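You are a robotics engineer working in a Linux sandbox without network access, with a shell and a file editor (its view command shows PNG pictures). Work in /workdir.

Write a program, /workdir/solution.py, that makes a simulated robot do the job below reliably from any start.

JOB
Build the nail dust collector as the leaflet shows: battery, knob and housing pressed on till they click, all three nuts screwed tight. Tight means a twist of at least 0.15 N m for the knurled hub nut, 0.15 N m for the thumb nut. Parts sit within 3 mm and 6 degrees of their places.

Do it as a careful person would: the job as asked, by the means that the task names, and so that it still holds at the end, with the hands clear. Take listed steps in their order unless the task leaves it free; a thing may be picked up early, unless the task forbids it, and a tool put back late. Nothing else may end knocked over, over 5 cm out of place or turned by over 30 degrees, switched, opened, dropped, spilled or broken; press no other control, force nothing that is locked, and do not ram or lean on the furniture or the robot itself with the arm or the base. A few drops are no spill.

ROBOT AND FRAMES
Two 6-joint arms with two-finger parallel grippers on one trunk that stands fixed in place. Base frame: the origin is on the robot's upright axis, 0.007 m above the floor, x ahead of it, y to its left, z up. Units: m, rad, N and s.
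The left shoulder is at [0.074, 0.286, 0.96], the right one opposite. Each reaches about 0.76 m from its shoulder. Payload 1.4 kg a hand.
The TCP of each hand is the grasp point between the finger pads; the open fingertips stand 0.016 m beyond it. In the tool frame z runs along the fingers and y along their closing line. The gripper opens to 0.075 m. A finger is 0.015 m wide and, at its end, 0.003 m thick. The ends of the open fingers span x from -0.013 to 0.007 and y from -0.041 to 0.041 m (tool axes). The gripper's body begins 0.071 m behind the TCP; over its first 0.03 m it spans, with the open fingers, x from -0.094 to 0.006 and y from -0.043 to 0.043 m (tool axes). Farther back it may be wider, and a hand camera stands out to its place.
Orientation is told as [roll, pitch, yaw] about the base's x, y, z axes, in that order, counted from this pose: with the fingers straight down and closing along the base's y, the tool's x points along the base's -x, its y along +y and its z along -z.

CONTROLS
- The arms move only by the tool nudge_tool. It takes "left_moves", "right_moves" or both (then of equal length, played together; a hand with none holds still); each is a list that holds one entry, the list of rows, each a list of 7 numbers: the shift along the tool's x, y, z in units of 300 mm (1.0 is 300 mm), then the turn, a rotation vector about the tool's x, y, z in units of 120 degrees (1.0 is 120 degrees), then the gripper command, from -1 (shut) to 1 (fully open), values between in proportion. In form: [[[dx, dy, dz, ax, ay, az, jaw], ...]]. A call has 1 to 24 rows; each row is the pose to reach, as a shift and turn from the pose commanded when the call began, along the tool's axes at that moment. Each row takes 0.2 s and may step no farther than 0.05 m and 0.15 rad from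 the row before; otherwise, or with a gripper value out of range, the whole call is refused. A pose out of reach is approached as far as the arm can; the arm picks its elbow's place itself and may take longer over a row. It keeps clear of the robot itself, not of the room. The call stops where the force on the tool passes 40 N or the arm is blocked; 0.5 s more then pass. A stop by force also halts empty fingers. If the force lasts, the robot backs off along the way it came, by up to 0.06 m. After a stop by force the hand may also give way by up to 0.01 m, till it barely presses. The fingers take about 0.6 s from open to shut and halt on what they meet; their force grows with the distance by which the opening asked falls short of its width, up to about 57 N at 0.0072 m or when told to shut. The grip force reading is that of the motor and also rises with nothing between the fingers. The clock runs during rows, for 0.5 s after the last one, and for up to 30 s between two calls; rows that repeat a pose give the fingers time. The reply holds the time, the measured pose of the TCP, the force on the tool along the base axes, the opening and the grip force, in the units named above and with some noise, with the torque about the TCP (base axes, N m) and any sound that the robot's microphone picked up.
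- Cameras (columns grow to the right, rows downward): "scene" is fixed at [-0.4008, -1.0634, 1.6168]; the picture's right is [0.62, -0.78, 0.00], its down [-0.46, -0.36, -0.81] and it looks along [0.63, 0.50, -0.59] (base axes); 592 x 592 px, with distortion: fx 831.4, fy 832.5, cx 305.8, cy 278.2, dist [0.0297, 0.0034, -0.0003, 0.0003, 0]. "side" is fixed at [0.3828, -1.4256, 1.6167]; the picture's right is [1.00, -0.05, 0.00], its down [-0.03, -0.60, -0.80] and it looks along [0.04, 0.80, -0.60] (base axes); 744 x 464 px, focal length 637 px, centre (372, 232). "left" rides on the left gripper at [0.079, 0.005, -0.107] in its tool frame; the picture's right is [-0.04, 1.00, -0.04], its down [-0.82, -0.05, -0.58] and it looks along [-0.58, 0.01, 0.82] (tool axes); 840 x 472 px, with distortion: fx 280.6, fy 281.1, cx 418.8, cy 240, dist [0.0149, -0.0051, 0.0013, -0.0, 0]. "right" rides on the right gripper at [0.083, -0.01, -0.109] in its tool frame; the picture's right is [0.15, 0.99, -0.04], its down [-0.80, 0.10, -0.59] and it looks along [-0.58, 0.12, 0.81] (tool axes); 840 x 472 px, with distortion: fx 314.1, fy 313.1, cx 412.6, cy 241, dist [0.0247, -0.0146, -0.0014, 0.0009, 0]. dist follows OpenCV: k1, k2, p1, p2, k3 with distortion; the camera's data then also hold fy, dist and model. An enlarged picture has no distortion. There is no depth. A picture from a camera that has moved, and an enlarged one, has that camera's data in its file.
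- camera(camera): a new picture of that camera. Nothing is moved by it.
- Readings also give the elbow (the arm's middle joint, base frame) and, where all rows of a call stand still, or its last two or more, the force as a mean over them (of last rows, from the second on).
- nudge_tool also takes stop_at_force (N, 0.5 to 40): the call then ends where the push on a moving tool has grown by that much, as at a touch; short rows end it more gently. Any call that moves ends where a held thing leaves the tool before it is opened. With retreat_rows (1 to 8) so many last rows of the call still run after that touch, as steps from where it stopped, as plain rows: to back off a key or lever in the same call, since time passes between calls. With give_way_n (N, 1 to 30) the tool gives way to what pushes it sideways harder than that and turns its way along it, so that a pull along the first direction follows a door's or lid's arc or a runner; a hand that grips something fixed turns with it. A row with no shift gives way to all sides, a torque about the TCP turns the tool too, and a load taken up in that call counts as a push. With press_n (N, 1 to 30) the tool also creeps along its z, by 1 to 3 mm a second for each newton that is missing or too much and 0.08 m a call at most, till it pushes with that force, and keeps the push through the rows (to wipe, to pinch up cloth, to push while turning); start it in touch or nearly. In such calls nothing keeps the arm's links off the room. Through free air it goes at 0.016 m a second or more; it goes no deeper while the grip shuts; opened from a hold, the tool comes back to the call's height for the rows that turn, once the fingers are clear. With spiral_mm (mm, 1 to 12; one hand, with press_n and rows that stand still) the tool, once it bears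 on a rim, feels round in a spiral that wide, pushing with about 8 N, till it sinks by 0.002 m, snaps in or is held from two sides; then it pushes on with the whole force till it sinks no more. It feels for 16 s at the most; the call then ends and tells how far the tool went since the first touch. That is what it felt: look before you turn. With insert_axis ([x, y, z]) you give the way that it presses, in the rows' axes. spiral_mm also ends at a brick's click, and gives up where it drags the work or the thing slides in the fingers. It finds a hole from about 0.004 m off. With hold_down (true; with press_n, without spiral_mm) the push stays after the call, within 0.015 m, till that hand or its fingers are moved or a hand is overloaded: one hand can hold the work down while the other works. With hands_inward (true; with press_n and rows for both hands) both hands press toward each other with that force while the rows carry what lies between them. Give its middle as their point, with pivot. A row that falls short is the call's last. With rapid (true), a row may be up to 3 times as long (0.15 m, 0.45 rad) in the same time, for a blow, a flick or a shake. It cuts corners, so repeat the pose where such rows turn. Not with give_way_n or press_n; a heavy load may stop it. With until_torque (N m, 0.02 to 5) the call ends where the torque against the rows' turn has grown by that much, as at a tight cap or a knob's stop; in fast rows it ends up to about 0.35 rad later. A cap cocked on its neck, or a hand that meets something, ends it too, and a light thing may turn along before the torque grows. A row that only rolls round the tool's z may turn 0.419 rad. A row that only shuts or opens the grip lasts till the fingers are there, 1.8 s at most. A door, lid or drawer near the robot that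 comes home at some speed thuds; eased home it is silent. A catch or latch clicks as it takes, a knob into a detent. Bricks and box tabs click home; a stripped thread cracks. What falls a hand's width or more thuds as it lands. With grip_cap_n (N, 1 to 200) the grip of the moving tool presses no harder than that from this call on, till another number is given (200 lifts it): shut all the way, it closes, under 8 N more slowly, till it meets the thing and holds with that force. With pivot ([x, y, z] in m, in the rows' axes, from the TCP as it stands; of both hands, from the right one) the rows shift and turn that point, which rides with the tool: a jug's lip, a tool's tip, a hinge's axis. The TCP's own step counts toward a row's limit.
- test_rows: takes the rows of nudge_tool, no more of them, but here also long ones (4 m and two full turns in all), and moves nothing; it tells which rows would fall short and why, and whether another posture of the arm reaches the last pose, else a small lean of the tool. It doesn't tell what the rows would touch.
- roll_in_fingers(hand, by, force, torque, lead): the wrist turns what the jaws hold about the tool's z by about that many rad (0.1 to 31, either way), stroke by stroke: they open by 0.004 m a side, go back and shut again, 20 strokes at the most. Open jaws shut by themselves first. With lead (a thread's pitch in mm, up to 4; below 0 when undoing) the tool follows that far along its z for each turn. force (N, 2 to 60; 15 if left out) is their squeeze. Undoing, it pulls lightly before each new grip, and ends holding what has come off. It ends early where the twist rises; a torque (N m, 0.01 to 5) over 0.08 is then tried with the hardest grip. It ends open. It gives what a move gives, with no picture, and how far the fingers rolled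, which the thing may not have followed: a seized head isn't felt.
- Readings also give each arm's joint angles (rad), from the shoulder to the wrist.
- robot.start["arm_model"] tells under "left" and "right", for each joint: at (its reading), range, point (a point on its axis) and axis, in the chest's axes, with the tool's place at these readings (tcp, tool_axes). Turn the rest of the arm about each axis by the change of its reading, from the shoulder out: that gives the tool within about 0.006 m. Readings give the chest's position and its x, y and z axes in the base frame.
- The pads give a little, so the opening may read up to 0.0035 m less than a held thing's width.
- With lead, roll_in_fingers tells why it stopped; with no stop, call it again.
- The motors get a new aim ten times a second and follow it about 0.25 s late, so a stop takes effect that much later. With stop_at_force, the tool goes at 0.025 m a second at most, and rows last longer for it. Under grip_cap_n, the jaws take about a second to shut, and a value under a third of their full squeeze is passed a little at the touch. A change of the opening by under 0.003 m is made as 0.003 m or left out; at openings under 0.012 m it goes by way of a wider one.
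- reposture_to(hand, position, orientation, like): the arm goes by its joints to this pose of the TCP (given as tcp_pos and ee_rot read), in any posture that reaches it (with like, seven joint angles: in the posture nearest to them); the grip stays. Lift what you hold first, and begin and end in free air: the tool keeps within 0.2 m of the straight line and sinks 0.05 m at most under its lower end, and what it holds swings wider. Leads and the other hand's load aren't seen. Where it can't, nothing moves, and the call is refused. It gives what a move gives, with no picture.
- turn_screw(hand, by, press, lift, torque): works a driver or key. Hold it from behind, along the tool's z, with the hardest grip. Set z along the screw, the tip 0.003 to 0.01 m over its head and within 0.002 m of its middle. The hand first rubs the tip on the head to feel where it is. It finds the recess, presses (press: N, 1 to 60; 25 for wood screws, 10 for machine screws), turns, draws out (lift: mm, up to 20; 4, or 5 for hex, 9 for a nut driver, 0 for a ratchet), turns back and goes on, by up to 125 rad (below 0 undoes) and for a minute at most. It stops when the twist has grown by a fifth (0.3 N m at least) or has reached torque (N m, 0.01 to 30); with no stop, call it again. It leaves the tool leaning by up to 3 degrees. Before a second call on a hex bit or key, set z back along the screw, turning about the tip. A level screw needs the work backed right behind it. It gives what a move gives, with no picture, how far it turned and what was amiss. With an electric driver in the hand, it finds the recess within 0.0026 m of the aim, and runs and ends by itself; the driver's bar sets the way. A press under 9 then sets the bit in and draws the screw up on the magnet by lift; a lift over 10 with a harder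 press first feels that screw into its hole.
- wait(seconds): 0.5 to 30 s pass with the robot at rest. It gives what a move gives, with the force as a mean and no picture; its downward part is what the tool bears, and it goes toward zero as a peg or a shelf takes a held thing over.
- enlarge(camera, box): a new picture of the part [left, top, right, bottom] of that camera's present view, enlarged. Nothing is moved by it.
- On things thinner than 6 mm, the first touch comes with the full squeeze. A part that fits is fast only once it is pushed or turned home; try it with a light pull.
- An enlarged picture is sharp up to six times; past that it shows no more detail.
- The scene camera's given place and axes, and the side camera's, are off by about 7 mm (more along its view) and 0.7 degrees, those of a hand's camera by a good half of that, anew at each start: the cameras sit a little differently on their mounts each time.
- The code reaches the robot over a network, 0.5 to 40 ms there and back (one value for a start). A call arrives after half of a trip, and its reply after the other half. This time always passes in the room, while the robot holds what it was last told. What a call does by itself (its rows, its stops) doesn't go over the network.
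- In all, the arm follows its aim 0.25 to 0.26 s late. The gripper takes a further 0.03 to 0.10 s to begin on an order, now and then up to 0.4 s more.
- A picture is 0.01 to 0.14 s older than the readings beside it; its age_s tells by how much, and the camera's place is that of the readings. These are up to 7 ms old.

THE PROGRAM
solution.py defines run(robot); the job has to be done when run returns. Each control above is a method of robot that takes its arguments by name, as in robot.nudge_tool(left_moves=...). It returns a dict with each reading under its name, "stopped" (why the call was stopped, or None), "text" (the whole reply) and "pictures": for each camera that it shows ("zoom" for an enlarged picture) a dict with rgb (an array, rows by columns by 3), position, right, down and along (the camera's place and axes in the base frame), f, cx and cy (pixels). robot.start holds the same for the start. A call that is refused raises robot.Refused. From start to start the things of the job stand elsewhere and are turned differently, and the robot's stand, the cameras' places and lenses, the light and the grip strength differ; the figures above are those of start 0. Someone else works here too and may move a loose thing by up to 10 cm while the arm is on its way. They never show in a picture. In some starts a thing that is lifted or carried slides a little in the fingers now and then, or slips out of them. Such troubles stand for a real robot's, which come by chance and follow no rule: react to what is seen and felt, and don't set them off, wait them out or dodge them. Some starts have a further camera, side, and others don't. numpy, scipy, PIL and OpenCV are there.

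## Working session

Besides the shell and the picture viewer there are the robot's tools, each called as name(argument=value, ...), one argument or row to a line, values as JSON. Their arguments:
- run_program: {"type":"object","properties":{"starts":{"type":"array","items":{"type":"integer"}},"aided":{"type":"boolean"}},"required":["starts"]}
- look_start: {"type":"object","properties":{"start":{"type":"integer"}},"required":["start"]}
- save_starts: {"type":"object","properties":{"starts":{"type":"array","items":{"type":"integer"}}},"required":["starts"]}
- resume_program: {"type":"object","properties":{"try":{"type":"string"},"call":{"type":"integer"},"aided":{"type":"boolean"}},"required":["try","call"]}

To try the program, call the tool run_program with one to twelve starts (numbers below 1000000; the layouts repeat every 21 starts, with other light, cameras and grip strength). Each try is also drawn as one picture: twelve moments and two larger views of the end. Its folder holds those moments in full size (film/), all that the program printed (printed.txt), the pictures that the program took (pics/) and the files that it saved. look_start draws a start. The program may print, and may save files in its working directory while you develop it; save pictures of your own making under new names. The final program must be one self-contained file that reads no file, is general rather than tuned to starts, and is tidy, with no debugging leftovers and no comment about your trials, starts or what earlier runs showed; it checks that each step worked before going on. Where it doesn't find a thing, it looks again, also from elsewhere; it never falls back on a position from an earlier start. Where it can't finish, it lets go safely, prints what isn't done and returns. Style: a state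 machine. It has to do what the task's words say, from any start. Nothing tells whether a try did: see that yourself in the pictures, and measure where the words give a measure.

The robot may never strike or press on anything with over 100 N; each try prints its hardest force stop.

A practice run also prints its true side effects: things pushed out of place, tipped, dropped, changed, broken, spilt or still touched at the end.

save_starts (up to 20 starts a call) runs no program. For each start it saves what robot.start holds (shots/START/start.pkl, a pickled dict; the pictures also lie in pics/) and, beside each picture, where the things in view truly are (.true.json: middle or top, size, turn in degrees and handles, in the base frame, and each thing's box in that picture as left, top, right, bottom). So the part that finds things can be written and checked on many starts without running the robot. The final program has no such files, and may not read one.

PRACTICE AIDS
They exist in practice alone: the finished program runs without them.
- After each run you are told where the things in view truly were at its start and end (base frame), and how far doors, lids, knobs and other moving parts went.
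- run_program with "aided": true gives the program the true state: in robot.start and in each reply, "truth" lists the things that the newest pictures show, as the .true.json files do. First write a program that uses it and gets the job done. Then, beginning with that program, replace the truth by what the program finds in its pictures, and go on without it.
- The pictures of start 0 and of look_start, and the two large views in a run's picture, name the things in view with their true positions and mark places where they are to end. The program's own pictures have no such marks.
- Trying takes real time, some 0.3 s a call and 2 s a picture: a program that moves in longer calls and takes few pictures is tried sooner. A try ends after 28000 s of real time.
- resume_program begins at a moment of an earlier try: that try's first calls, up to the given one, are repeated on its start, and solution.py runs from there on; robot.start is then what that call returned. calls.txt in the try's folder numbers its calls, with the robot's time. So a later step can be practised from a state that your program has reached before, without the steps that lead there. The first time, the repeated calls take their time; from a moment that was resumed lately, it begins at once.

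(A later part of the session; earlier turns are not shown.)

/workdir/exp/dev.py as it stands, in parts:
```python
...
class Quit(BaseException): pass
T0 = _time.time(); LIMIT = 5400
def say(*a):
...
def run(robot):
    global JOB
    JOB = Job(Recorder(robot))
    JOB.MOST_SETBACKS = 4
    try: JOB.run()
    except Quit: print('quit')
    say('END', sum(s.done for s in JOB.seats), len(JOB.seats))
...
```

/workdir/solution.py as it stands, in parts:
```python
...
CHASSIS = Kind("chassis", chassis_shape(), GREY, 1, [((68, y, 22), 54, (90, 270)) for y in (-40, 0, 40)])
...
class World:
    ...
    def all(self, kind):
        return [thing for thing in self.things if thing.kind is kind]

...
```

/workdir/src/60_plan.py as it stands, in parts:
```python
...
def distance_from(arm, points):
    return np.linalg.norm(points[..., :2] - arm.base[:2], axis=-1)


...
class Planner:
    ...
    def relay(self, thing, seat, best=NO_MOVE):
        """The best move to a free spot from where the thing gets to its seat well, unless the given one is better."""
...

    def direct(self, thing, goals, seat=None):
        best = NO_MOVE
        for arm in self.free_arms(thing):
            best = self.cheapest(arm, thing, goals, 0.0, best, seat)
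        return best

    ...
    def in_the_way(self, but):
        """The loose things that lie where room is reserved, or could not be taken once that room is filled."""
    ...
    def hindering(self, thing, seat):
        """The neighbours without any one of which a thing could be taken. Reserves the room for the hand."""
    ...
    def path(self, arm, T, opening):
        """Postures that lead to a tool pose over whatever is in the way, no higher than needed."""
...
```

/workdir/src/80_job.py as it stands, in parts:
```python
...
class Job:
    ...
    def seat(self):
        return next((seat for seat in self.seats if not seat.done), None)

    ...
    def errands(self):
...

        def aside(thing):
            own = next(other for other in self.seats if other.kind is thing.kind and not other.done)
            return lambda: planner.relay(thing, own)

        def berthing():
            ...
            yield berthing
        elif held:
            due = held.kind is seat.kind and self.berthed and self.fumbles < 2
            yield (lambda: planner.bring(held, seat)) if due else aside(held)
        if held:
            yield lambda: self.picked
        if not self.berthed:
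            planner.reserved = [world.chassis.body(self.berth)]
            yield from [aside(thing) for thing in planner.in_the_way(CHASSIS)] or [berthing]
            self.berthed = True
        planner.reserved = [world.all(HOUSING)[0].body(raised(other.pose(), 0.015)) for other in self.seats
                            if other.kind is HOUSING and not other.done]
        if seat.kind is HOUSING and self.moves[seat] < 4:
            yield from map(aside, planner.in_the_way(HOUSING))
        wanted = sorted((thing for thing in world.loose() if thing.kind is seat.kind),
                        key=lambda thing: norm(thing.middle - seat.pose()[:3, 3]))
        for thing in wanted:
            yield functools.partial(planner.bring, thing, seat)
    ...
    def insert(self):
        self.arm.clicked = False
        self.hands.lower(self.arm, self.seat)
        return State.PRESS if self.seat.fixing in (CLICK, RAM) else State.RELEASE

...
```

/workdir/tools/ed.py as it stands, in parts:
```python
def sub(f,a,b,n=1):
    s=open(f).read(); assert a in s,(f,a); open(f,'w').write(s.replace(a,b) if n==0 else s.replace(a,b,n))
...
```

View /tmp/m.png

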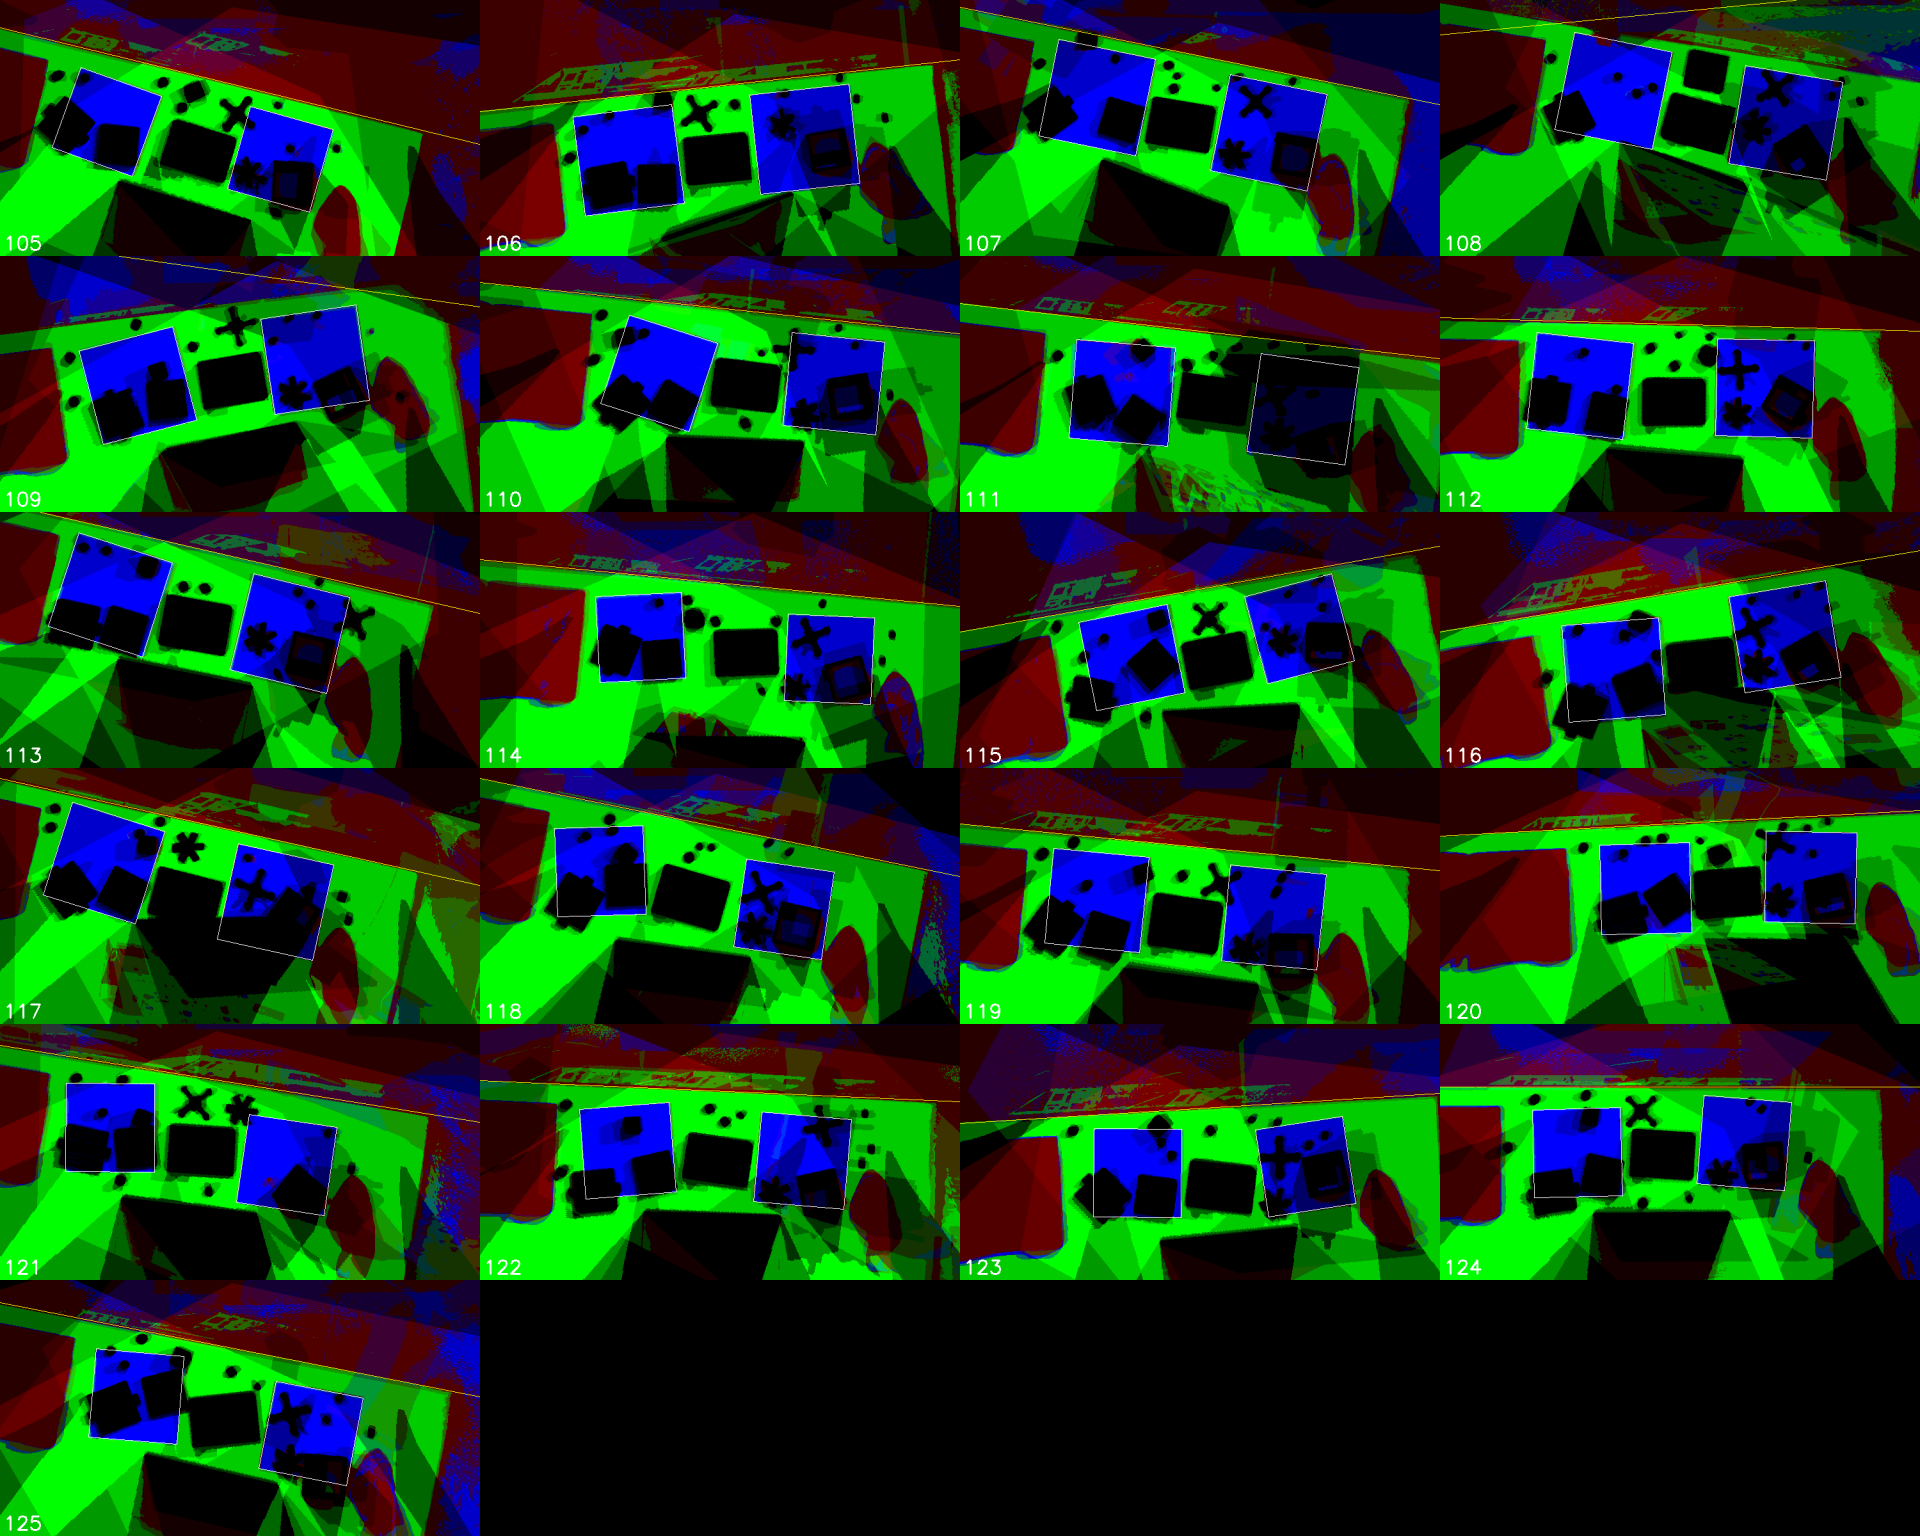

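```bash
cd /workdir && python - <<'E'
import sys; sys.path.insert(0,'tools')
from ed import *
f='src/80_job.py'
sub(f,'''        def aside(thing):
            own = next(other for other in self.seats if other.kind is thing.kind and not other.done)
            return lambda: planner.relay(thing, own)
''','''        def own(thing):
            return next(other for other in self.seats if other.kind is thing.kind and not other.done)

        def aside(thing):
            return lambda: planner.relay(thing, own(thing))
''')
sub(f,'''            yield from [aside(thing) for thing in planner.in_the_way(CHASSIS)] or [berthing]
''','''            for thing in filter(planner.remote, world.all(seat.kind)):
                yield aside(thing)
                yield from map(aside, planner.hindering(thing, seat))
            yield from [aside(thing) for thing in planner.in_the_way(CHASSIS)] or [berthing]
''')
sub(f,'''        def own(thing):
            return next(other for other in self.seats if other.kind is thing.kind and not other.done)

        def aside(thing):
            return lambda: planner.relay(thing, own(thing))
''','''        def aside(thing):
            own = next(other for other in self.seats if other.kind is thing.kind and not other.done)
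            return lambda: planner.relay(thing, own)
''')
sub('src/60_plan.py','''    def direct(self''','''    def remote(self, thing):
        return thing.known and min(distance_from(arm, thing.middle) for arm in self.world.arms) > 0.62

    def direct(self''')
E
./b; OMP_NUM_THREADS=1 python tools/dry.py 10; sed -i 's/JOB.MOST_SETBACKS = 4/JOB.MOST_SETBACKS = 5/; s/LIMIT = 5400/LIMIT = 9000/' exp/dev.py; ./b exp/dev.py; cp solution.py exp/sol020.py; rm -rf runs/012* runs/015* runs/016*; df -h . | tail -1
```

```text
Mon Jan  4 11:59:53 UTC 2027
CHOOSE: no knob is in sight and in reach
CHOOSE: no knob is in sight and in reach
CHOOSE: no knob is in sight and in reach
CHOOSE: no knob is in sight and in reach
CHOOSE: no knob is in sight and in reach
CHOOSE: no knob is in sight and in reach
CHOOSE: no knob is in sight and in reach
CHOOSE: no knob is in sight and in reach
CHOOSE: no knob is in sight and in reach
Not done: knob pressed on till it clicks; battery pressed on till it clicks; damper put in place; damper put in place; damper put in place; damper put in place; motor put in place; impeller put in place; hub nut screwed tight; housing put in place; grille used crosswise to press the housing home; filter put in place; grille put in place; thumb nut screwed tight; thumb nut screwed tight.
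10 moves 1 sim 65 cpu 8 r 0.540->0.540 hits 0  motoR
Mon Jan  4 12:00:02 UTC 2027
/dev/vda        252G  3.6G   78G   5% /
```

run_program(
  starts=[127,129,133,136,140,144],
  aided=true,
)

```text
start 127: the program ran to its end; ended at 1651 s after 1348 calls; force stops 0; side effects: none; picture: runs/020_start127/film.png
truly, at the start (base frame, m): collector chassis middle [0.595, -0.165, 0.769], turned -85.0 degrees; fan damper middle [0.39, 0.033, 0.762], turned 138.0 degrees; fan damper middle [0.34, 0.22, 0.754], turned -130.0 degrees; fan damper middle [0.469, 0.363, 0.754], turned 167.0 degrees; fan damper middle [0.405, 0.273, 0.754], turned -132.0 degrees; fan motor middle [0.452, -0.219, 0.771], turned -13.0 degrees; impeller middle [0.483, 0.04, 0.765], turned 70.0 degrees; pleated filter middle [0.671, -0.353, 0.769], turned 91.0 degrees; top grille middle [0.677, -0.501, 0.765], turned 12.0 degrees; battery pack middle [0.415, -0.33, 0.77], turned -173.0 degrees; speed knob middle [0.424, -0.111, 0.756], turned -150.0 degrees; knurled hub nut middle [0.504, -0.584, 0.762], turned -157.0 degrees; fan housing middle [0.567, 0.185, 0.8], turned -80.0 degrees; thumb nut middle [0.593, -0.627, 0.755], turned 60.0 degrees; thumb nut middle [0.459, -0.5, 0.763], turned -103.0 degrees; fan board middle [0.534, 0.112, 0.752], turned -84.0 degrees
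truly, at the end (base frame, m): collector chassis middle [0.486, -0.169, 0.769], turned -85.0 degrees; fan damper middle [0.443, -0.108, 0.765], turned 132.0 degrees; fan damper middle [0.519, -0.101, 0.765], turned 177.0 degrees; fan damper middle [0.449, -0.184, 0.765], turned -112.0 degrees; fan damper middle [0.526, -0.178, 0.765], turned -62.0 degrees; fan motor middle [0.484, -0.143, 0.793], turned 6.0 degrees; impeller middle [0.484, -0.143, 0.796], turned 49.0 degrees; pleated filter middle [0.484, -0.143, 0.833], turned 96.0 degrees; top grille middle [0.484, -0.143, 0.839], turned 95.0 degrees; battery pack middle [0.517, -0.232, 0.787], turned -85.0 degrees; speed knob middle [0.458, -0.237, 0.789], turned -146.0 degrees; knurled hub nut middle [0.484, -0.143, 0.81], turned 140.0 degrees; fan housing middle [0.484, -0.142, 0.803], turned -85.0 degrees; thumb nut middle [0.417, -0.149, 0.841], turned 1.0 degrees; thumb nut middle [0.552, -0.136, 0.841], turned 163.0 degrees; fan board middle [0.534, 0.112, 0.752], turned -84.0 degrees
RELEASE: the damper is not where it was expected
APPROACH: no way to go on with this part
RELEASE: the damper is not where it was expected
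APPROACH: the damper is not where it was expected
INSERT: the right arm was stopped: stopped in row 4 (right hand): the held thing left the tool; the commanded pose is now the measured one
INSERT: the filter could not be lined up
The dust collector is built.

start 129: the program ran to its end; ended at 196 s after 236 calls; force stops 0; side effects: none; picture: runs/020_start129/film.png
truly, at the start (base frame, m): collector chassis middle [0.487, -0.101, 0.761], turned -106.0 degrees; fan damper middle [0.406, 0.32, 0.754], turned 113.0 degrees; fan damper middle [0.646, 0.112, 0.746], turned 78.0 degrees; fan damper middle [0.426, 0.407, 0.745], turned -28.0 degrees; fan damper middle [0.365, 0.334, 0.754], turned -177.0 degrees; fan motor middle [0.379, 0.145, 0.771], turned 79.0 degrees; impeller middle [0.502, 0.082, 0.757], turned -161.0 degrees; pleated filter middle [0.326, -0.073, 0.752], turned -102.0 degrees; top grille middle [0.461, -0.5, 0.757], turned -65.0 degrees; battery pack middle [0.214, -0.383, 0.763], turned 168.0 degrees; speed knob middle [0.338, -0.35, 0.756], turned 81.0 degrees; knurled hub nut middle [0.387, -0.29, 0.754], turned -177.0 degrees; fan housing middle [0.579, 0.219, 0.791], turned 32.0 degrees; thumb nut middle [0.281, -0.55, 0.746], turned -38.0 degrees; thumb nut middle [0.373, -0.238, 0.755], turned -83.0 degrees; fan board middle [0.491, 0.177, 0.744], turned -100.0 degrees
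truly, at the end (base frame, m): collector chassis middle [0.487, -0.101, 0.761], turned -106.0 degrees; fan damper middle [0.406, 0.32, 0.754], turned 113.0 degrees; fan damper middle [0.646, 0.112, 0.746], turned 78.0 degrees; fan damper middle [0.426, 0.407, 0.745], turned -28.0 degrees; fan damper middle [0.365, 0.334, 0.754], turned -177.0 degrees; fan motor middle [0.379, 0.145, 0.771], turned 79.0 degrees; impeller middle [0.502, 0.082, 0.757], turned -161.0 degrees; pleated filter middle [0.326, -0.073, 0.752], turned -102.0 degrees; top grille middle [0.461, -0.5, 0.757], turned -65.0 degrees; battery pack middle [0.214, -0.383, 0.763], turned 168.0 degrees; speed knob middle [0.436, -0.153, 0.78], turned 125.0 degrees; knurled hub nut middle [0.387, -0.29, 0.754], turned -177.0 degrees; fan housing middle [0.579, 0.219, 0.791], turned 32.0 degrees; thumb nut middle [0.281, -0.55, 0.746], turned -38.0 degrees; thumb nut middle [0.373, -0.238, 0.755], turned -83.0 degrees; filter board middle [0.384, -0.36, 0.744], turned -102.0 degrees
APPROACH: the battery is not where it was expected
CHOOSE: no battery is in sight and in reach
APPROACH: the battery is not where it was expected
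CHOOSE: no battery is in sight and in reach
APPROACH: the battery is not where it was expected
Not done: battery pressed on till it clicks; damper put in place; damper put in place; damper put in place; damper put in place; motor put in place; impeller put in place; hub nut screwed tight; housing put in place; grille used crosswise to press the housing home; filter put in place; grille put in place; thumb nut screwed tight; thumb nut screwed tight.

start 133: the program ran to its end; ended at 320 s after 288 calls; force stops 0; side effects: dust chassis on the floor; picture: runs/020_start133/film.png
truly, at the start (base frame, m): collector chassis middle [0.562, -0.171, 0.757], turned -90.0 degrees; fan damper middle [0.355, -0.058, 0.742], turned -118.0 degrees; fan damper middle [0.357, 0.195, 0.742], turned 32.0 degrees; fan damper middle [0.379, 0.244, 0.75], turned -15.0 degrees; fan damper middle [0.351, -0.154, 0.742], turned -34.0 degrees; fan motor middle [0.457, 0.031, 0.767], turned 51.0 degrees; impeller middle [0.592, 0.026, 0.753], turned -120.0 degrees; pleated filter middle [0.601, -0.382, 0.757], turned 78.0 degrees; top grille middle [0.562, -0.567, 0.753], turned 81.0 degrees; battery pack middle [0.411, -0.061, 0.757], turned -112.0 degrees; speed knob middle [0.393, -0.245, 0.744], turned 106.0 degrees; knurled hub nut middle [0.449, -0.168, 0.742], turned 60.0 degrees; fan housing middle [0.555, 0.186, 0.787], turned -29.0 degrees; thumb nut middle [0.408, -0.453, 0.751], turned 34.0 degrees; thumb nut middle [0.526, -0.352, 0.751], turned 8.0 degrees; fan board middle [0.518, 0.117, 0.741], turned -91.0 degrees
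truly, at the end (base frame, m): collector chassis middle [0.332, -0.598, 0.017], turned -29.0 degrees; fan damper middle [0.355, -0.058, 0.742], turned -118.0 degrees; fan damper middle [0.357, 0.195, 0.742], turned 32.0 degrees; fan damper middle [0.379, 0.244, 0.75], turned -15.0 degrees; fan damper middle [0.351, -0.154, 0.742], turned -34.0 degrees; fan motor middle [0.457, 0.031, 0.767], turned 51.0 degrees; impeller middle [0.592, 0.026, 0.753], turned -120.0 degrees; pleated filter middle [0.601, -0.382, 0.757], turned 78.0 degrees; top grille middle [0.562, -0.567, 0.753], turned 81.0 degrees; battery pack middle [0.411, -0.061, 0.757], turned -112.0 degrees; speed knob middle [0.452, -0.343, 0.752], turned 79.0 degrees; knurled hub nut middle [0.449, -0.168, 0.742], turned 60.0 degrees; fan housing middle [0.555, 0.186, 0.787], turned -29.0 degrees; thumb nut middle [0.408, -0.453, 0.751], turned 34.0 degrees; thumb nut middle [0.526, -0.352, 0.751], turned 8.0 degrees; filter board middle [0.517, -0.468, 0.741], turned -96.0 degrees
SET_DOWN: the chassis is not where it was expected
INSERT: the chassis is not where it was expected
INSERT: the chassis is not where it was expected
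CHOOSE: the chassis was not found
CHOOSE: the chassis was not found
Not done: knob pressed on till it clicks; battery pressed on till it clicks; damper put in place; damper put in place; damper put in place; damper put in place; motor put in place; impeller put in place; hub nut screwed tight; housing put in place; grille used crosswise to press the housing home; filter put in place; grille put in place; thumb nut screwed tight; thumb nut screwed tight.

start 136: the program ran to its end; ended at 54 s after 58 calls; force stops 0; side effects: none; picture: runs/020_start136/film.png
truly, at the start (base frame, m): collector chassis middle [0.561, -0.099, 0.769], turned -79.0 degrees; fan damper middle [0.35, 0.127, 0.761], turned 117.0 degrees; fan damper middle [0.317, 0.209, 0.761], turned 166.0 degrees; fan damper middle [0.393, 0.234, 0.761], turned -152.0 degrees; fan damper middle [0.453, 0.054, 0.761], turned -109.0 degrees; fan motor middle [0.431, -0.123, 0.77], turned 92.0 degrees; impeller middle [0.497, 0.108, 0.764], turned -131.0 degrees; pleated filter middle [0.572, -0.3, 0.768], turned 41.0 degrees; top grille middle [0.681, -0.494, 0.763], turned -7.0 degrees; battery pack middle [0.429, -0.287, 0.772], turned 20.0 degrees; speed knob middle [0.734, -0.324, 0.756], turned 129.0 degrees; knurled hub nut middle [0.451, -0.603, 0.754], turned -62.0 degrees; fan housing middle [0.506, 0.247, 0.798], turned 88.0 degrees; thumb nut middle [0.544, -0.516, 0.759], turned -85.0 degrees; thumb nut middle [0.491, -0.462, 0.762], turned -76.0 degrees; fan board middle [0.464, 0.163, 0.752], turned -75.0 degrees
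truly, at the end (base frame, m): collector chassis middle [0.561, -0.099, 0.769], turned -79.0 degrees; fan damper middle [0.35, 0.127, 0.761], turned 117.0 degrees; fan damper middle [0.317, 0.209, 0.761], turned 166.0 degrees; fan damper middle [0.393, 0.234, 0.761], turned -152.0 degrees; fan damper middle [0.453, 0.054, 0.761], turned -109.0 degrees; fan motor middle [0.431, -0.123, 0.77], turned 92.0 degrees; impeller middle [0.497, 0.108, 0.764], turned -131.0 degrees; pleated filter middle [0.572, -0.3, 0.768], turned 41.0 degrees; top grille middle [0.681, -0.494, 0.763], turned -7.0 degrees; battery pack middle [0.429, -0.287, 0.772], turned 20.0 degrees; speed knob middle [0.734, -0.324, 0.756], turned 129.0 degrees; knurled hub nut middle [0.451, -0.603, 0.754], turned -62.0 degrees; fan housing middle [0.506, 0.247, 0.798], turned 88.0 degrees; thumb nut middle [0.544, -0.516, 0.759], turned -85.0 degrees; thumb nut middle [0.491, -0.462, 0.762], turned -76.0 degrees; fan board middle [0.464, 0.163, 0.752], turned -75.0 degrees
CHOOSE: no knob is in sight and in reach
CHOOSE: no knob is in sight and in reach
CHOOSE: no knob is in sight and in reach
CHOOSE: no knob is in sight and in reach
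CHOOSE: no knob is in sight and in reach
Not done: knob pressed on till it clicks; battery pressed on till it clicks; damper put in place; damper put in place; damper put in place; damper put in place; motor put in place; impeller put in place; hub nut screwed tight; housing put in place; grille used crosswise to press the housing home; filter put in place; grille put in place; thumb nut screwed tight; thumb nut screwed tight.

start 140: the program ran to its end; ended at 790 s after 650 calls; force stops 0; side effects: none; picture: runs/020_start140/film.png
truly, at the start (base frame, m): collector chassis middle [0.577, -0.194, 0.769], turned -98.0 degrees; fan damper middle [0.539, 0.193, 0.76], turned -123.0 degrees; fan damper middle [0.479, 0.087, 0.76], turned -177.0 degrees; fan damper middle [0.409, 0.131, 0.753], turned 85.0 degrees; fan damper middle [0.433, 0.107, 0.76], turned -92.0 degrees; fan motor middle [0.454, -0.084, 0.776], turned -17.0 degrees; impeller middle [0.655, -0.006, 0.763], turned -130.0 degrees; pleated filter middle [0.616, -0.442, 0.767], turned -18.0 degrees; top grille middle [0.582, -0.598, 0.763], turned 54.0 degrees; battery pack middle [0.42, -0.322, 0.772], turned -143.0 degrees; speed knob middle [0.431, -0.2, 0.755], turned -107.0 degrees; knurled hub nut middle [0.457, -0.496, 0.76], turned 73.0 degrees; fan housing middle [0.678, 0.133, 0.8], turned -90.0 degrees; thumb nut middle [0.326, -0.537, 0.753], turned -4.0 degrees; thumb nut middle [0.362, -0.635, 0.753], turned 34.0 degrees; fan board middle [0.561, 0.081, 0.75], turned -96.0 degrees
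truly, at the end (base frame, m): collector chassis middle [0.457, -0.331, 0.775], turned -98.0 degrees; fan damper middle [0.496, -0.349, 0.771], turned 136.0 degrees; fan damper middle [0.426, -0.257, 0.769], turned 178.0 degrees; fan damper middle [0.415, -0.338, 0.771], turned 130.0 degrees; fan damper middle [0.507, -0.268, 0.769], turned -107.0 degrees; fan motor middle [0.461, -0.303, 0.799], turned -7.0 degrees; impeller middle [0.461, -0.302, 0.803], turned -129.0 degrees; pleated filter middle [0.548, -0.091, 0.766], turned 61.0 degrees; top grille middle [0.582, -0.598, 0.763], turned 53.0 degrees; battery pack middle [0.473, -0.403, 0.795], turned -98.0 degrees; speed knob middle [0.411, -0.394, 0.797], turned -114.0 degrees; knurled hub nut middle [0.461, -0.302, 0.818], turned -52.0 degrees; fan housing middle [0.678, 0.133, 0.8], turned -90.0 degrees; thumb nut middle [0.326, -0.537, 0.753], turned -4.0 degrees; thumb nut middle [0.362, -0.635, 0.753], turned 34.0 degrees; filter board middle [0.507, -0.466, 0.75], turned -96.0 degrees
CHOOSE: no housing is in sight and in reach
CHOOSE: no housing is in sight and in reach
CHOOSE: no housing is in sight and in reach
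CHOOSE: no housing is in sight and in reach
CHOOSE: no housing is in sight and in reach
Not done: housing put in place; grille used crosswise to press the housing home; filter put in place; grille put in place; thumb nut screwed tight; thumb nut screwed tight.

start 144: the program ran to its end; ended at 252 s after 248 calls; force stops 0; side effects: none; picture: runs/020_start144/film.png
truly, at the start (base frame, m): collector chassis middle [0.609, -0.088, 0.755], turned -97.0 degrees; fan damper middle [0.473, 0.191, 0.747], turned 14.0 degrees; fan damper middle [0.404, 0.092, 0.739], turned 74.0 degrees; fan damper middle [0.443, 0.241, 0.747], turned 7.0 degrees; fan damper middle [0.396, 0.013, 0.739], turned 68.0 degrees; fan motor middle [0.515, 0.099, 0.765], turned -44.0 degrees; impeller middle [0.66, 0.083, 0.751], turned -138.0 degrees; pleated filter middle [0.638, -0.293, 0.755], turned 82.0 degrees; top grille middle [0.638, -0.457, 0.751], turned -46.0 degrees; battery pack middle [0.415, -0.275, 0.756], turned 180.0 degrees; speed knob middle [0.433, -0.119, 0.742], turned -177.0 degrees; knurled hub nut middle [0.51, -0.241, 0.748], turned -156.0 degrees; fan housing middle [0.566, 0.243, 0.785], turned 102.0 degrees; thumb nut middle [0.471, -0.274, 0.748], turned -176.0 degrees; thumb nut middle [0.435, -0.552, 0.74], turned -125.0 degrees; fan board middle [0.546, 0.182, 0.738], turned -81.0 degrees
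truly, at the end (base frame, m): collector chassis middle [0.609, -0.088, 0.755], turned -97.0 degrees; fan damper middle [0.473, 0.191, 0.747], turned 14.0 degrees; fan damper middle [0.404, 0.092, 0.739], turned 74.0 degrees; fan damper middle [0.443, 0.241, 0.747], turned 7.0 degrees; fan damper middle [0.396, 0.013, 0.739], turned 68.0 degrees; fan motor middle [0.515, 0.099, 0.765], turned -44.0 degrees; impeller middle [0.66, 0.083, 0.751], turned -138.0 degrees; pleated filter middle [0.638, -0.293, 0.755], turned 82.0 degrees; top grille middle [0.638, -0.457, 0.751], turned -45.0 degrees; battery pack middle [0.405, -0.28, 0.755], turned 180.0 degrees; speed knob middle [0.433, -0.119, 0.742], turned -177.0 degrees; knurled hub nut middle [0.51, -0.242, 0.748], turned -156.0 degrees; fan housing middle [0.566, 0.243, 0.785], turned 102.0 degrees; thumb nut middle [0.471, -0.274, 0.748], turned -176.0 degrees; thumb nut middle [0.435, -0.552, 0.74], turned -125.0 degrees; fan board middle [0.546, 0.182, 0.738], turned -81.0 degrees
SET_DOWN: nothing bears the battery
SET_DOWN: nothing bears the battery
SET_DOWN: nothing bears the battery
SET_DOWN: nothing bears the battery
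APPROACH: the battery is not where it was expected
Not done: knob pressed on till it clicks; battery pressed on till it clicks; damper put in place; damper put in place; damper put in place; damper put in place; motor put in place; impeller put in place; hub nut screwed tight; housing put in place; grille used crosswise to press the housing home; filter put in place; grille put in place; thumb nut screwed tight; thumb nut screwed tight.
```

```bash
cd /workdir && ./sm 020 12
```

```text
020_start127 L1 [1348 p485 1651s] END 15 15  0.956 cpu 144 real 3443 motR~ knoR~ chaR~ knoR batR~ batR damR damR damL ! ! damL ! damR~ damR~ damL~ ! damR damL~ damL~ damL~ damR ! damR~ damR~ damR motR impR nutR houL griR~ griR griR~ filR ! filR griR nutR nutR
   [299 p133 290s] release the damper is not where it was expected
   [312 p140 306s] approach no way to go on with this part
   [358 p158 353s] release the damper is not where it was expected
   [442 p187 470s] approach the damper is not where it was expected
   [567 p232 633s] insert the right arm was stopped: stopped in row 4 (right hand): the held thing left the tool; the commanded pose is now the m
   [1037 p407 1170s] insert the filter could not be lined up
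020_start129 L3 [236 p160 196s] END 1 15  0.944 cpu 63 real 334 knoR ! ! ! ! !
   [95 p61 79s] approach the battery is not where it was expected
   [149 p101 118s] choose no battery is in sight and in reach
   [164 p110 134s] approach the battery is not where it was expected
   [219 p151 173s] choose no battery is in sight and in reach
   [234 p160 192s] approach the battery is not where it was expected
020_start133 L7 [288 p201 320s] END 0 15  0.928 cpu 174 real 685 chaR~ ! knoR ! knoR~ knoR ! ! ! knoR~
   [63 p42 53s] set_down the chassis is not where it was expected
   [129 p88 142s] insert the chassis is not where it was expected
   [163 p102 179s] insert the chassis is not where it was expected
   [219 p151 221s] choose the chassis was not found
   [275 p200 282s] choose the chassis was not found
020_start136 L10 [58 p35 54s] END 0 15  0.945 cpu 22 real 89 ! ! ! ! !
   [41 p35 32s] choose no knob is in sight and in reach
   [45 p35 39s] choose no knob is in sight and in reach
   [49 p35 43s] choose no knob is in sight and in reach
   [53 p35 48s] choose no knob is in sight and in reach
   [57 p35 52s] choose no knob is in sight and in reach
020_start140 L14 [650 p238 790s] END 9 15  1.010 cpu 71 real 1630 batR~ knoR~ chaR~ knoR batR damR damR damL~ damR damL~ damR motR impR nutR filR~ ! ! ! ! !
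   [632 p238 765s] choose no housing is in sight and in reach
   [636 p238 770s] choose no housing is in sight and in reach
   [640 p238 776s] choose no housing is in sight and in reach
   [644 p238 781s] choose no housing is in sight and in reach
   [648 p238 785s] choose no housing is in sight and in reach
020_start144 L18 [248 p67 252s] END 0 15  0.955 cpu 32 real 449 batR~ ! batR~ batR~ ! batR~ batR~ ! batR~ batR~ ! batR~ !
   [77 p41 72s] set_down nothing bears the battery
   [129 p49 123s] set_down nothing bears the battery
   [179 p57 176s] set_down nothing bears the battery
   [229 p64 227s] set_down nothing bears the battery
   [246 p67 247s] approach the battery is not where it was expected
```

```bash
cd /workdir && ls && wc -l src/*.py && cat b && cat exp/dev.py && cat sm lg
```

```text
__pycache__
b
dr
exp
lg
pics
runs
shots
sm
solution.py
src
src_v1
src_v2
start0
tools
ts
   120 src/00_geometry.py
    43 src/10_arm.py
   159 src/20_shape.py
    27 src/22_hand.py
   117 src/25_parts.py
   224 src/30_vision.py
   102 src/40_belief.py
   140 src/45_motion.py
   152 src/50_kit.py
   174 src/55_world.py
   166 src/57_scout.py
   298 src/60_plan.py
   230 src/70_hands.py
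   258 src/80_job.py
  2210 total
#!/bin/bash
cd /workdir; cat src/*.py "$@" > solution.py; python3 -m py_compile solution.py; cat src/*.py > tools/lib.py; date

import pickle, sys, traceback, os, time as _time
np.set_printoptions(precision=1, suppress=True, linewidth=220)
START = int(os.getcwd().split('start')[-1].split('_')[0]) if 'start' in os.getcwd() else 0
class Recorder:
    def __init__(s, robot):
        s._r = robot; s.start = robot.start; s.Refused = robot.Refused; s.truth = robot.start.get('truth')
        s._f = open('log.pkl', 'wb'); s._save('start', {}, robot.start); s.n = 0; s.real = 0; s.pics = 0; s.t = 0; s.last = robot.start
        global REC, OUT, FITS; REC = s; OUT = open('my.txt', 'w'); FITS = open('fits.pkl', 'wb')
    def _save(s, name, kw, r):
        d = dict(r); d['pictures'] = {k: {a: b for a, b in v.items() if a != 'rgb'} for k, v in r['pictures'].items()}
        pickle.dump((name, kw, d), s._f); s._f.flush()
    def __getattr__(s, name):
        def f(**kw):
            if os.path.exists('/workdir/STOP') or _time.time() - T0 > LIMIT: say('TIMEOUT'); raise Quit
            t = _time.time(); s.n += 1
            r = getattr(s._r, name)(**kw); s.real += _time.time() - t; s._save(name, kw, r); s.pics += len(r['pictures'])
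            if r.get('truth'): s.truth = r['truth']
            if 'time' in r:
                s.t = r['time']; s.last = r
                extra = {k: v for k, v in r.items() if k not in s.start and k != 'truth' and not any(x in k for x in ('mean force', 'joints allow', 'stops so', 'stopped'))}
                h = 'left' if 'left_moves' in kw else 'right'; rows = kw.get(h + '_moves', [[]])[0]
                say('     mv', h[0], len(rows), 'F', r[h + '_contact_force'], 'M', r[h + '_ft_torque'], 'w', round(r[h + '_gripper_width'] * 1e3, 1), r[h + '_grip_force'], 'z', r[h + '_tcp_pos'][2])
                if r['stopped'] or extra: say('   CALL', name, '|', r['stopped'], extra)
            return r
        return f
class Quit(BaseException): pass
T0 = _time.time(); LIMIT = 9000
def say(*a):
    print(f'[{REC.n} p{REC.pics} {REC.t:.0f}s]', *a, file=OUT, flush=True)
TRUE = {'collector chassis': CHASSIS, 'fan housing': HOUSING, 'pleated filter': FILTER, 'top grille': GRILLE, 'fan motor': MOTOR, 'impeller': IMPELLER, 'battery pack': BATTERY, 'speed knob': KNOB, 'fan damper': DAMPER, 'knurled hub nut': HUB_NUT, 'thumb nut': THUMB_NUT}
def truth_of(thing):
    c = [t for t in (REC.truth or []) if TRUE.get(t['name']) is thing.kind]
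    return min(c, key=lambda t: norm(np.array(t['centre']) - thing.middle)) if c else None
def err(thing):
    t = truth_of(thing)
    return f"err {(thing.middle - t['centre']) * 1e3} tilt {lean(thing.T) / DEG:.0f}/{t['tilt']}" if t else f'tilt {lean(thing.T) / DEG:.0f}'
def wrapm(cls, name):
    def deco(g):
        f = getattr(cls, name); setattr(cls, name, lambda self, *a, **k: g(f, self, *a, **k))
    return deco
@wrapm(World, 'sight')
def _(f, self, camera, view, thing, *a):
    thing.fit = None; ref = camera.parent or camera; before = thing.seen_from(ref); ok = f(self, camera, view, thing, *a); F = thing.fit
    if F:
        say('    sight', camera.name[0], thing.name, 'ok' if ok else 'NO', '%.2f sh %.2f su %.0f' % (F.score, F.share, F.surprise), gap(thing.seen_from(ref), before) * 1e3, err(thing))
        pickle.dump((REC.pics, thing.name, thing.scale, F.T, F.score, ok), FITS); FITS.flush()
    return ok
@wrapm(World, 'sight_load')
def _(f, self, arm, view, slip):
    ok = f(self, arm, view, slip); t = arm.load; say('    held', t.name, 'ok' if ok else 'NO', '%.2f/%.2f' % (t.still.score, t.score), err(t))
    pickle.dump((REC.pics, t.name, t.scale, t.seen_from(arm.camera), t.still.score, ok), FITS); return ok
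@wrapm(Scout, 'examine')
def _(f, self, camera, thing, place, *a, **k):
    ok = f(self, camera, thing, place, *a, **k); F = self.fit
    say('    exam', camera.name, thing.name, 'ok' if ok else 'NO', F and '%.2f sh %.2f' % (F.score, F.share), place * 1e3, err(thing) if ok else '')
    if F: pickle.dump((REC.pics, thing.name, thing.scale, F.T, F.score, ok), FITS); FITS.flush()
    return ok
@wrapm(Hands, 'watch')
def _(f, self, arm, thing, landmarks=(), **k):
    f(self, arm, thing, landmarks, **k)
    if landmarks and JOB.seat:
        d = inv(JOB.seat.nearest(thing.T)) @ thing.T; say('   fit', gap(thing.T, JOB.seat.nearest(thing.T)) * 1e3, 'lag', gap(arm.aim, arm.reading)[:3] * 1e3, 'F', arm.force)
def _state(name):
    @wrapm(Job, name)
    def _(f, self):
        m = self.move; s = self.seat
        say('STATE', name, s and s.kind.name, *([m.thing.name, m.arm.side, 'cost %.1f' % m.cost, 'seat' if m.seat else m.goal[:2, 3] * 1e3, 'r %.2f' % distance_from(m.arm, m.thing.middle), 'tilt %.0f' % (math.acos(-m.hand[2, 2].clip(-1, 1)) / DEG), 'w %.0f' % (m.width * 1e3)] if name in ('approach', 'carry') else []),
            *(['scale %.3f cpu %.0f real %.0f' % (self.world.belief.scale, _time.process_time(), _time.time() - T0)] if name in ('choose', 'finish') else []))
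        try: return f(self)
        except Setback as e: say('SETBACK', name, e); raise
        except Exception: say('SETBACK BUG', traceback.format_exc()); raise
for _s in State:
    if _s.name != 'END': _state(_s.name.lower())
def run(robot):
    global JOB
    JOB = Job(Recorder(robot))
    JOB.MOST_SETBACKS = 5
    try: JOB.run()
    except Quit: print('quit')
    say('END', sum(s.done for s in JOB.seats), len(JOB.seats))
SKIP, UPTO = 0, 15
@wrapm(Job, 'survey')
def _(f, self):
    r = f(self)
    for s in self.seats[:SKIP]: s.done = True
    return r
@wrapm(Job, 'choose')
def _(f, self):
    if UPTO < 15 and all(s.done for s in self.seats[:UPTO]): raise Quit
    return f(self)
#!/usr/bin/env python3
"""sm RUN : one line of states per try, and the setbacks"""
import sys,glob,re
for d in sorted(glob.glob(f'/workdir/runs/{sys.argv[1]}*'),key=lambda d:int(re.findall(r'start(\d+)',d)[0])):
    L=open(d+'/my.txt').read().split('\n'); out=[]; S=[]; last=''
    for l in L:
        if 'STATE carry' in l: w=l.split(' cost')[0].split(); out.append(w[-2][:3]+w[-1][0].upper()+('' if ' seat ' in l else '~'))
        if 'SETBACK' in l: out.append('!'); S.append('   '+l[:150].replace('SETBACK ',''))
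        if 'cpu' in l: last=l.split('scale')[1]
    st=int(re.findall(r'start(\d+)',d)[0])
    print(d.split('/')[-1],'L%d'%(st%21),L[-2][:40],last,' '.join(out))
    if S: print('\n'.join(S[:int(sys.argv[2]) if len(sys.argv)>2 else 5]))
#!/usr/bin/env python3
"""lg RUN_START first last [regex]: log lines of these calls"""
import sys,re
r,s=sys.argv[1].split('_'); a,b=int(sys.argv[2]),int(sys.argv[3]); pat=sys.argv[4] if len(sys.argv)>4 else ''
for l in open(f'/workdir/runs/{r}_start{s}/my.txt'):
    m=re.match(r'\[(\d+) (p\d+) \d+s\]',l)
    if m and a<=int(m[1])<=b and re.search(pat,l):
        l=l[m.end():]; l=re.sub(r' M \[.*?\]','',l) if 'M' not in pat else l
        print(m[1],m[2],re.sub(r'\s+',' ',l.replace(',','')).replace('[ ','[').replace(' ]',']')[:150])
```

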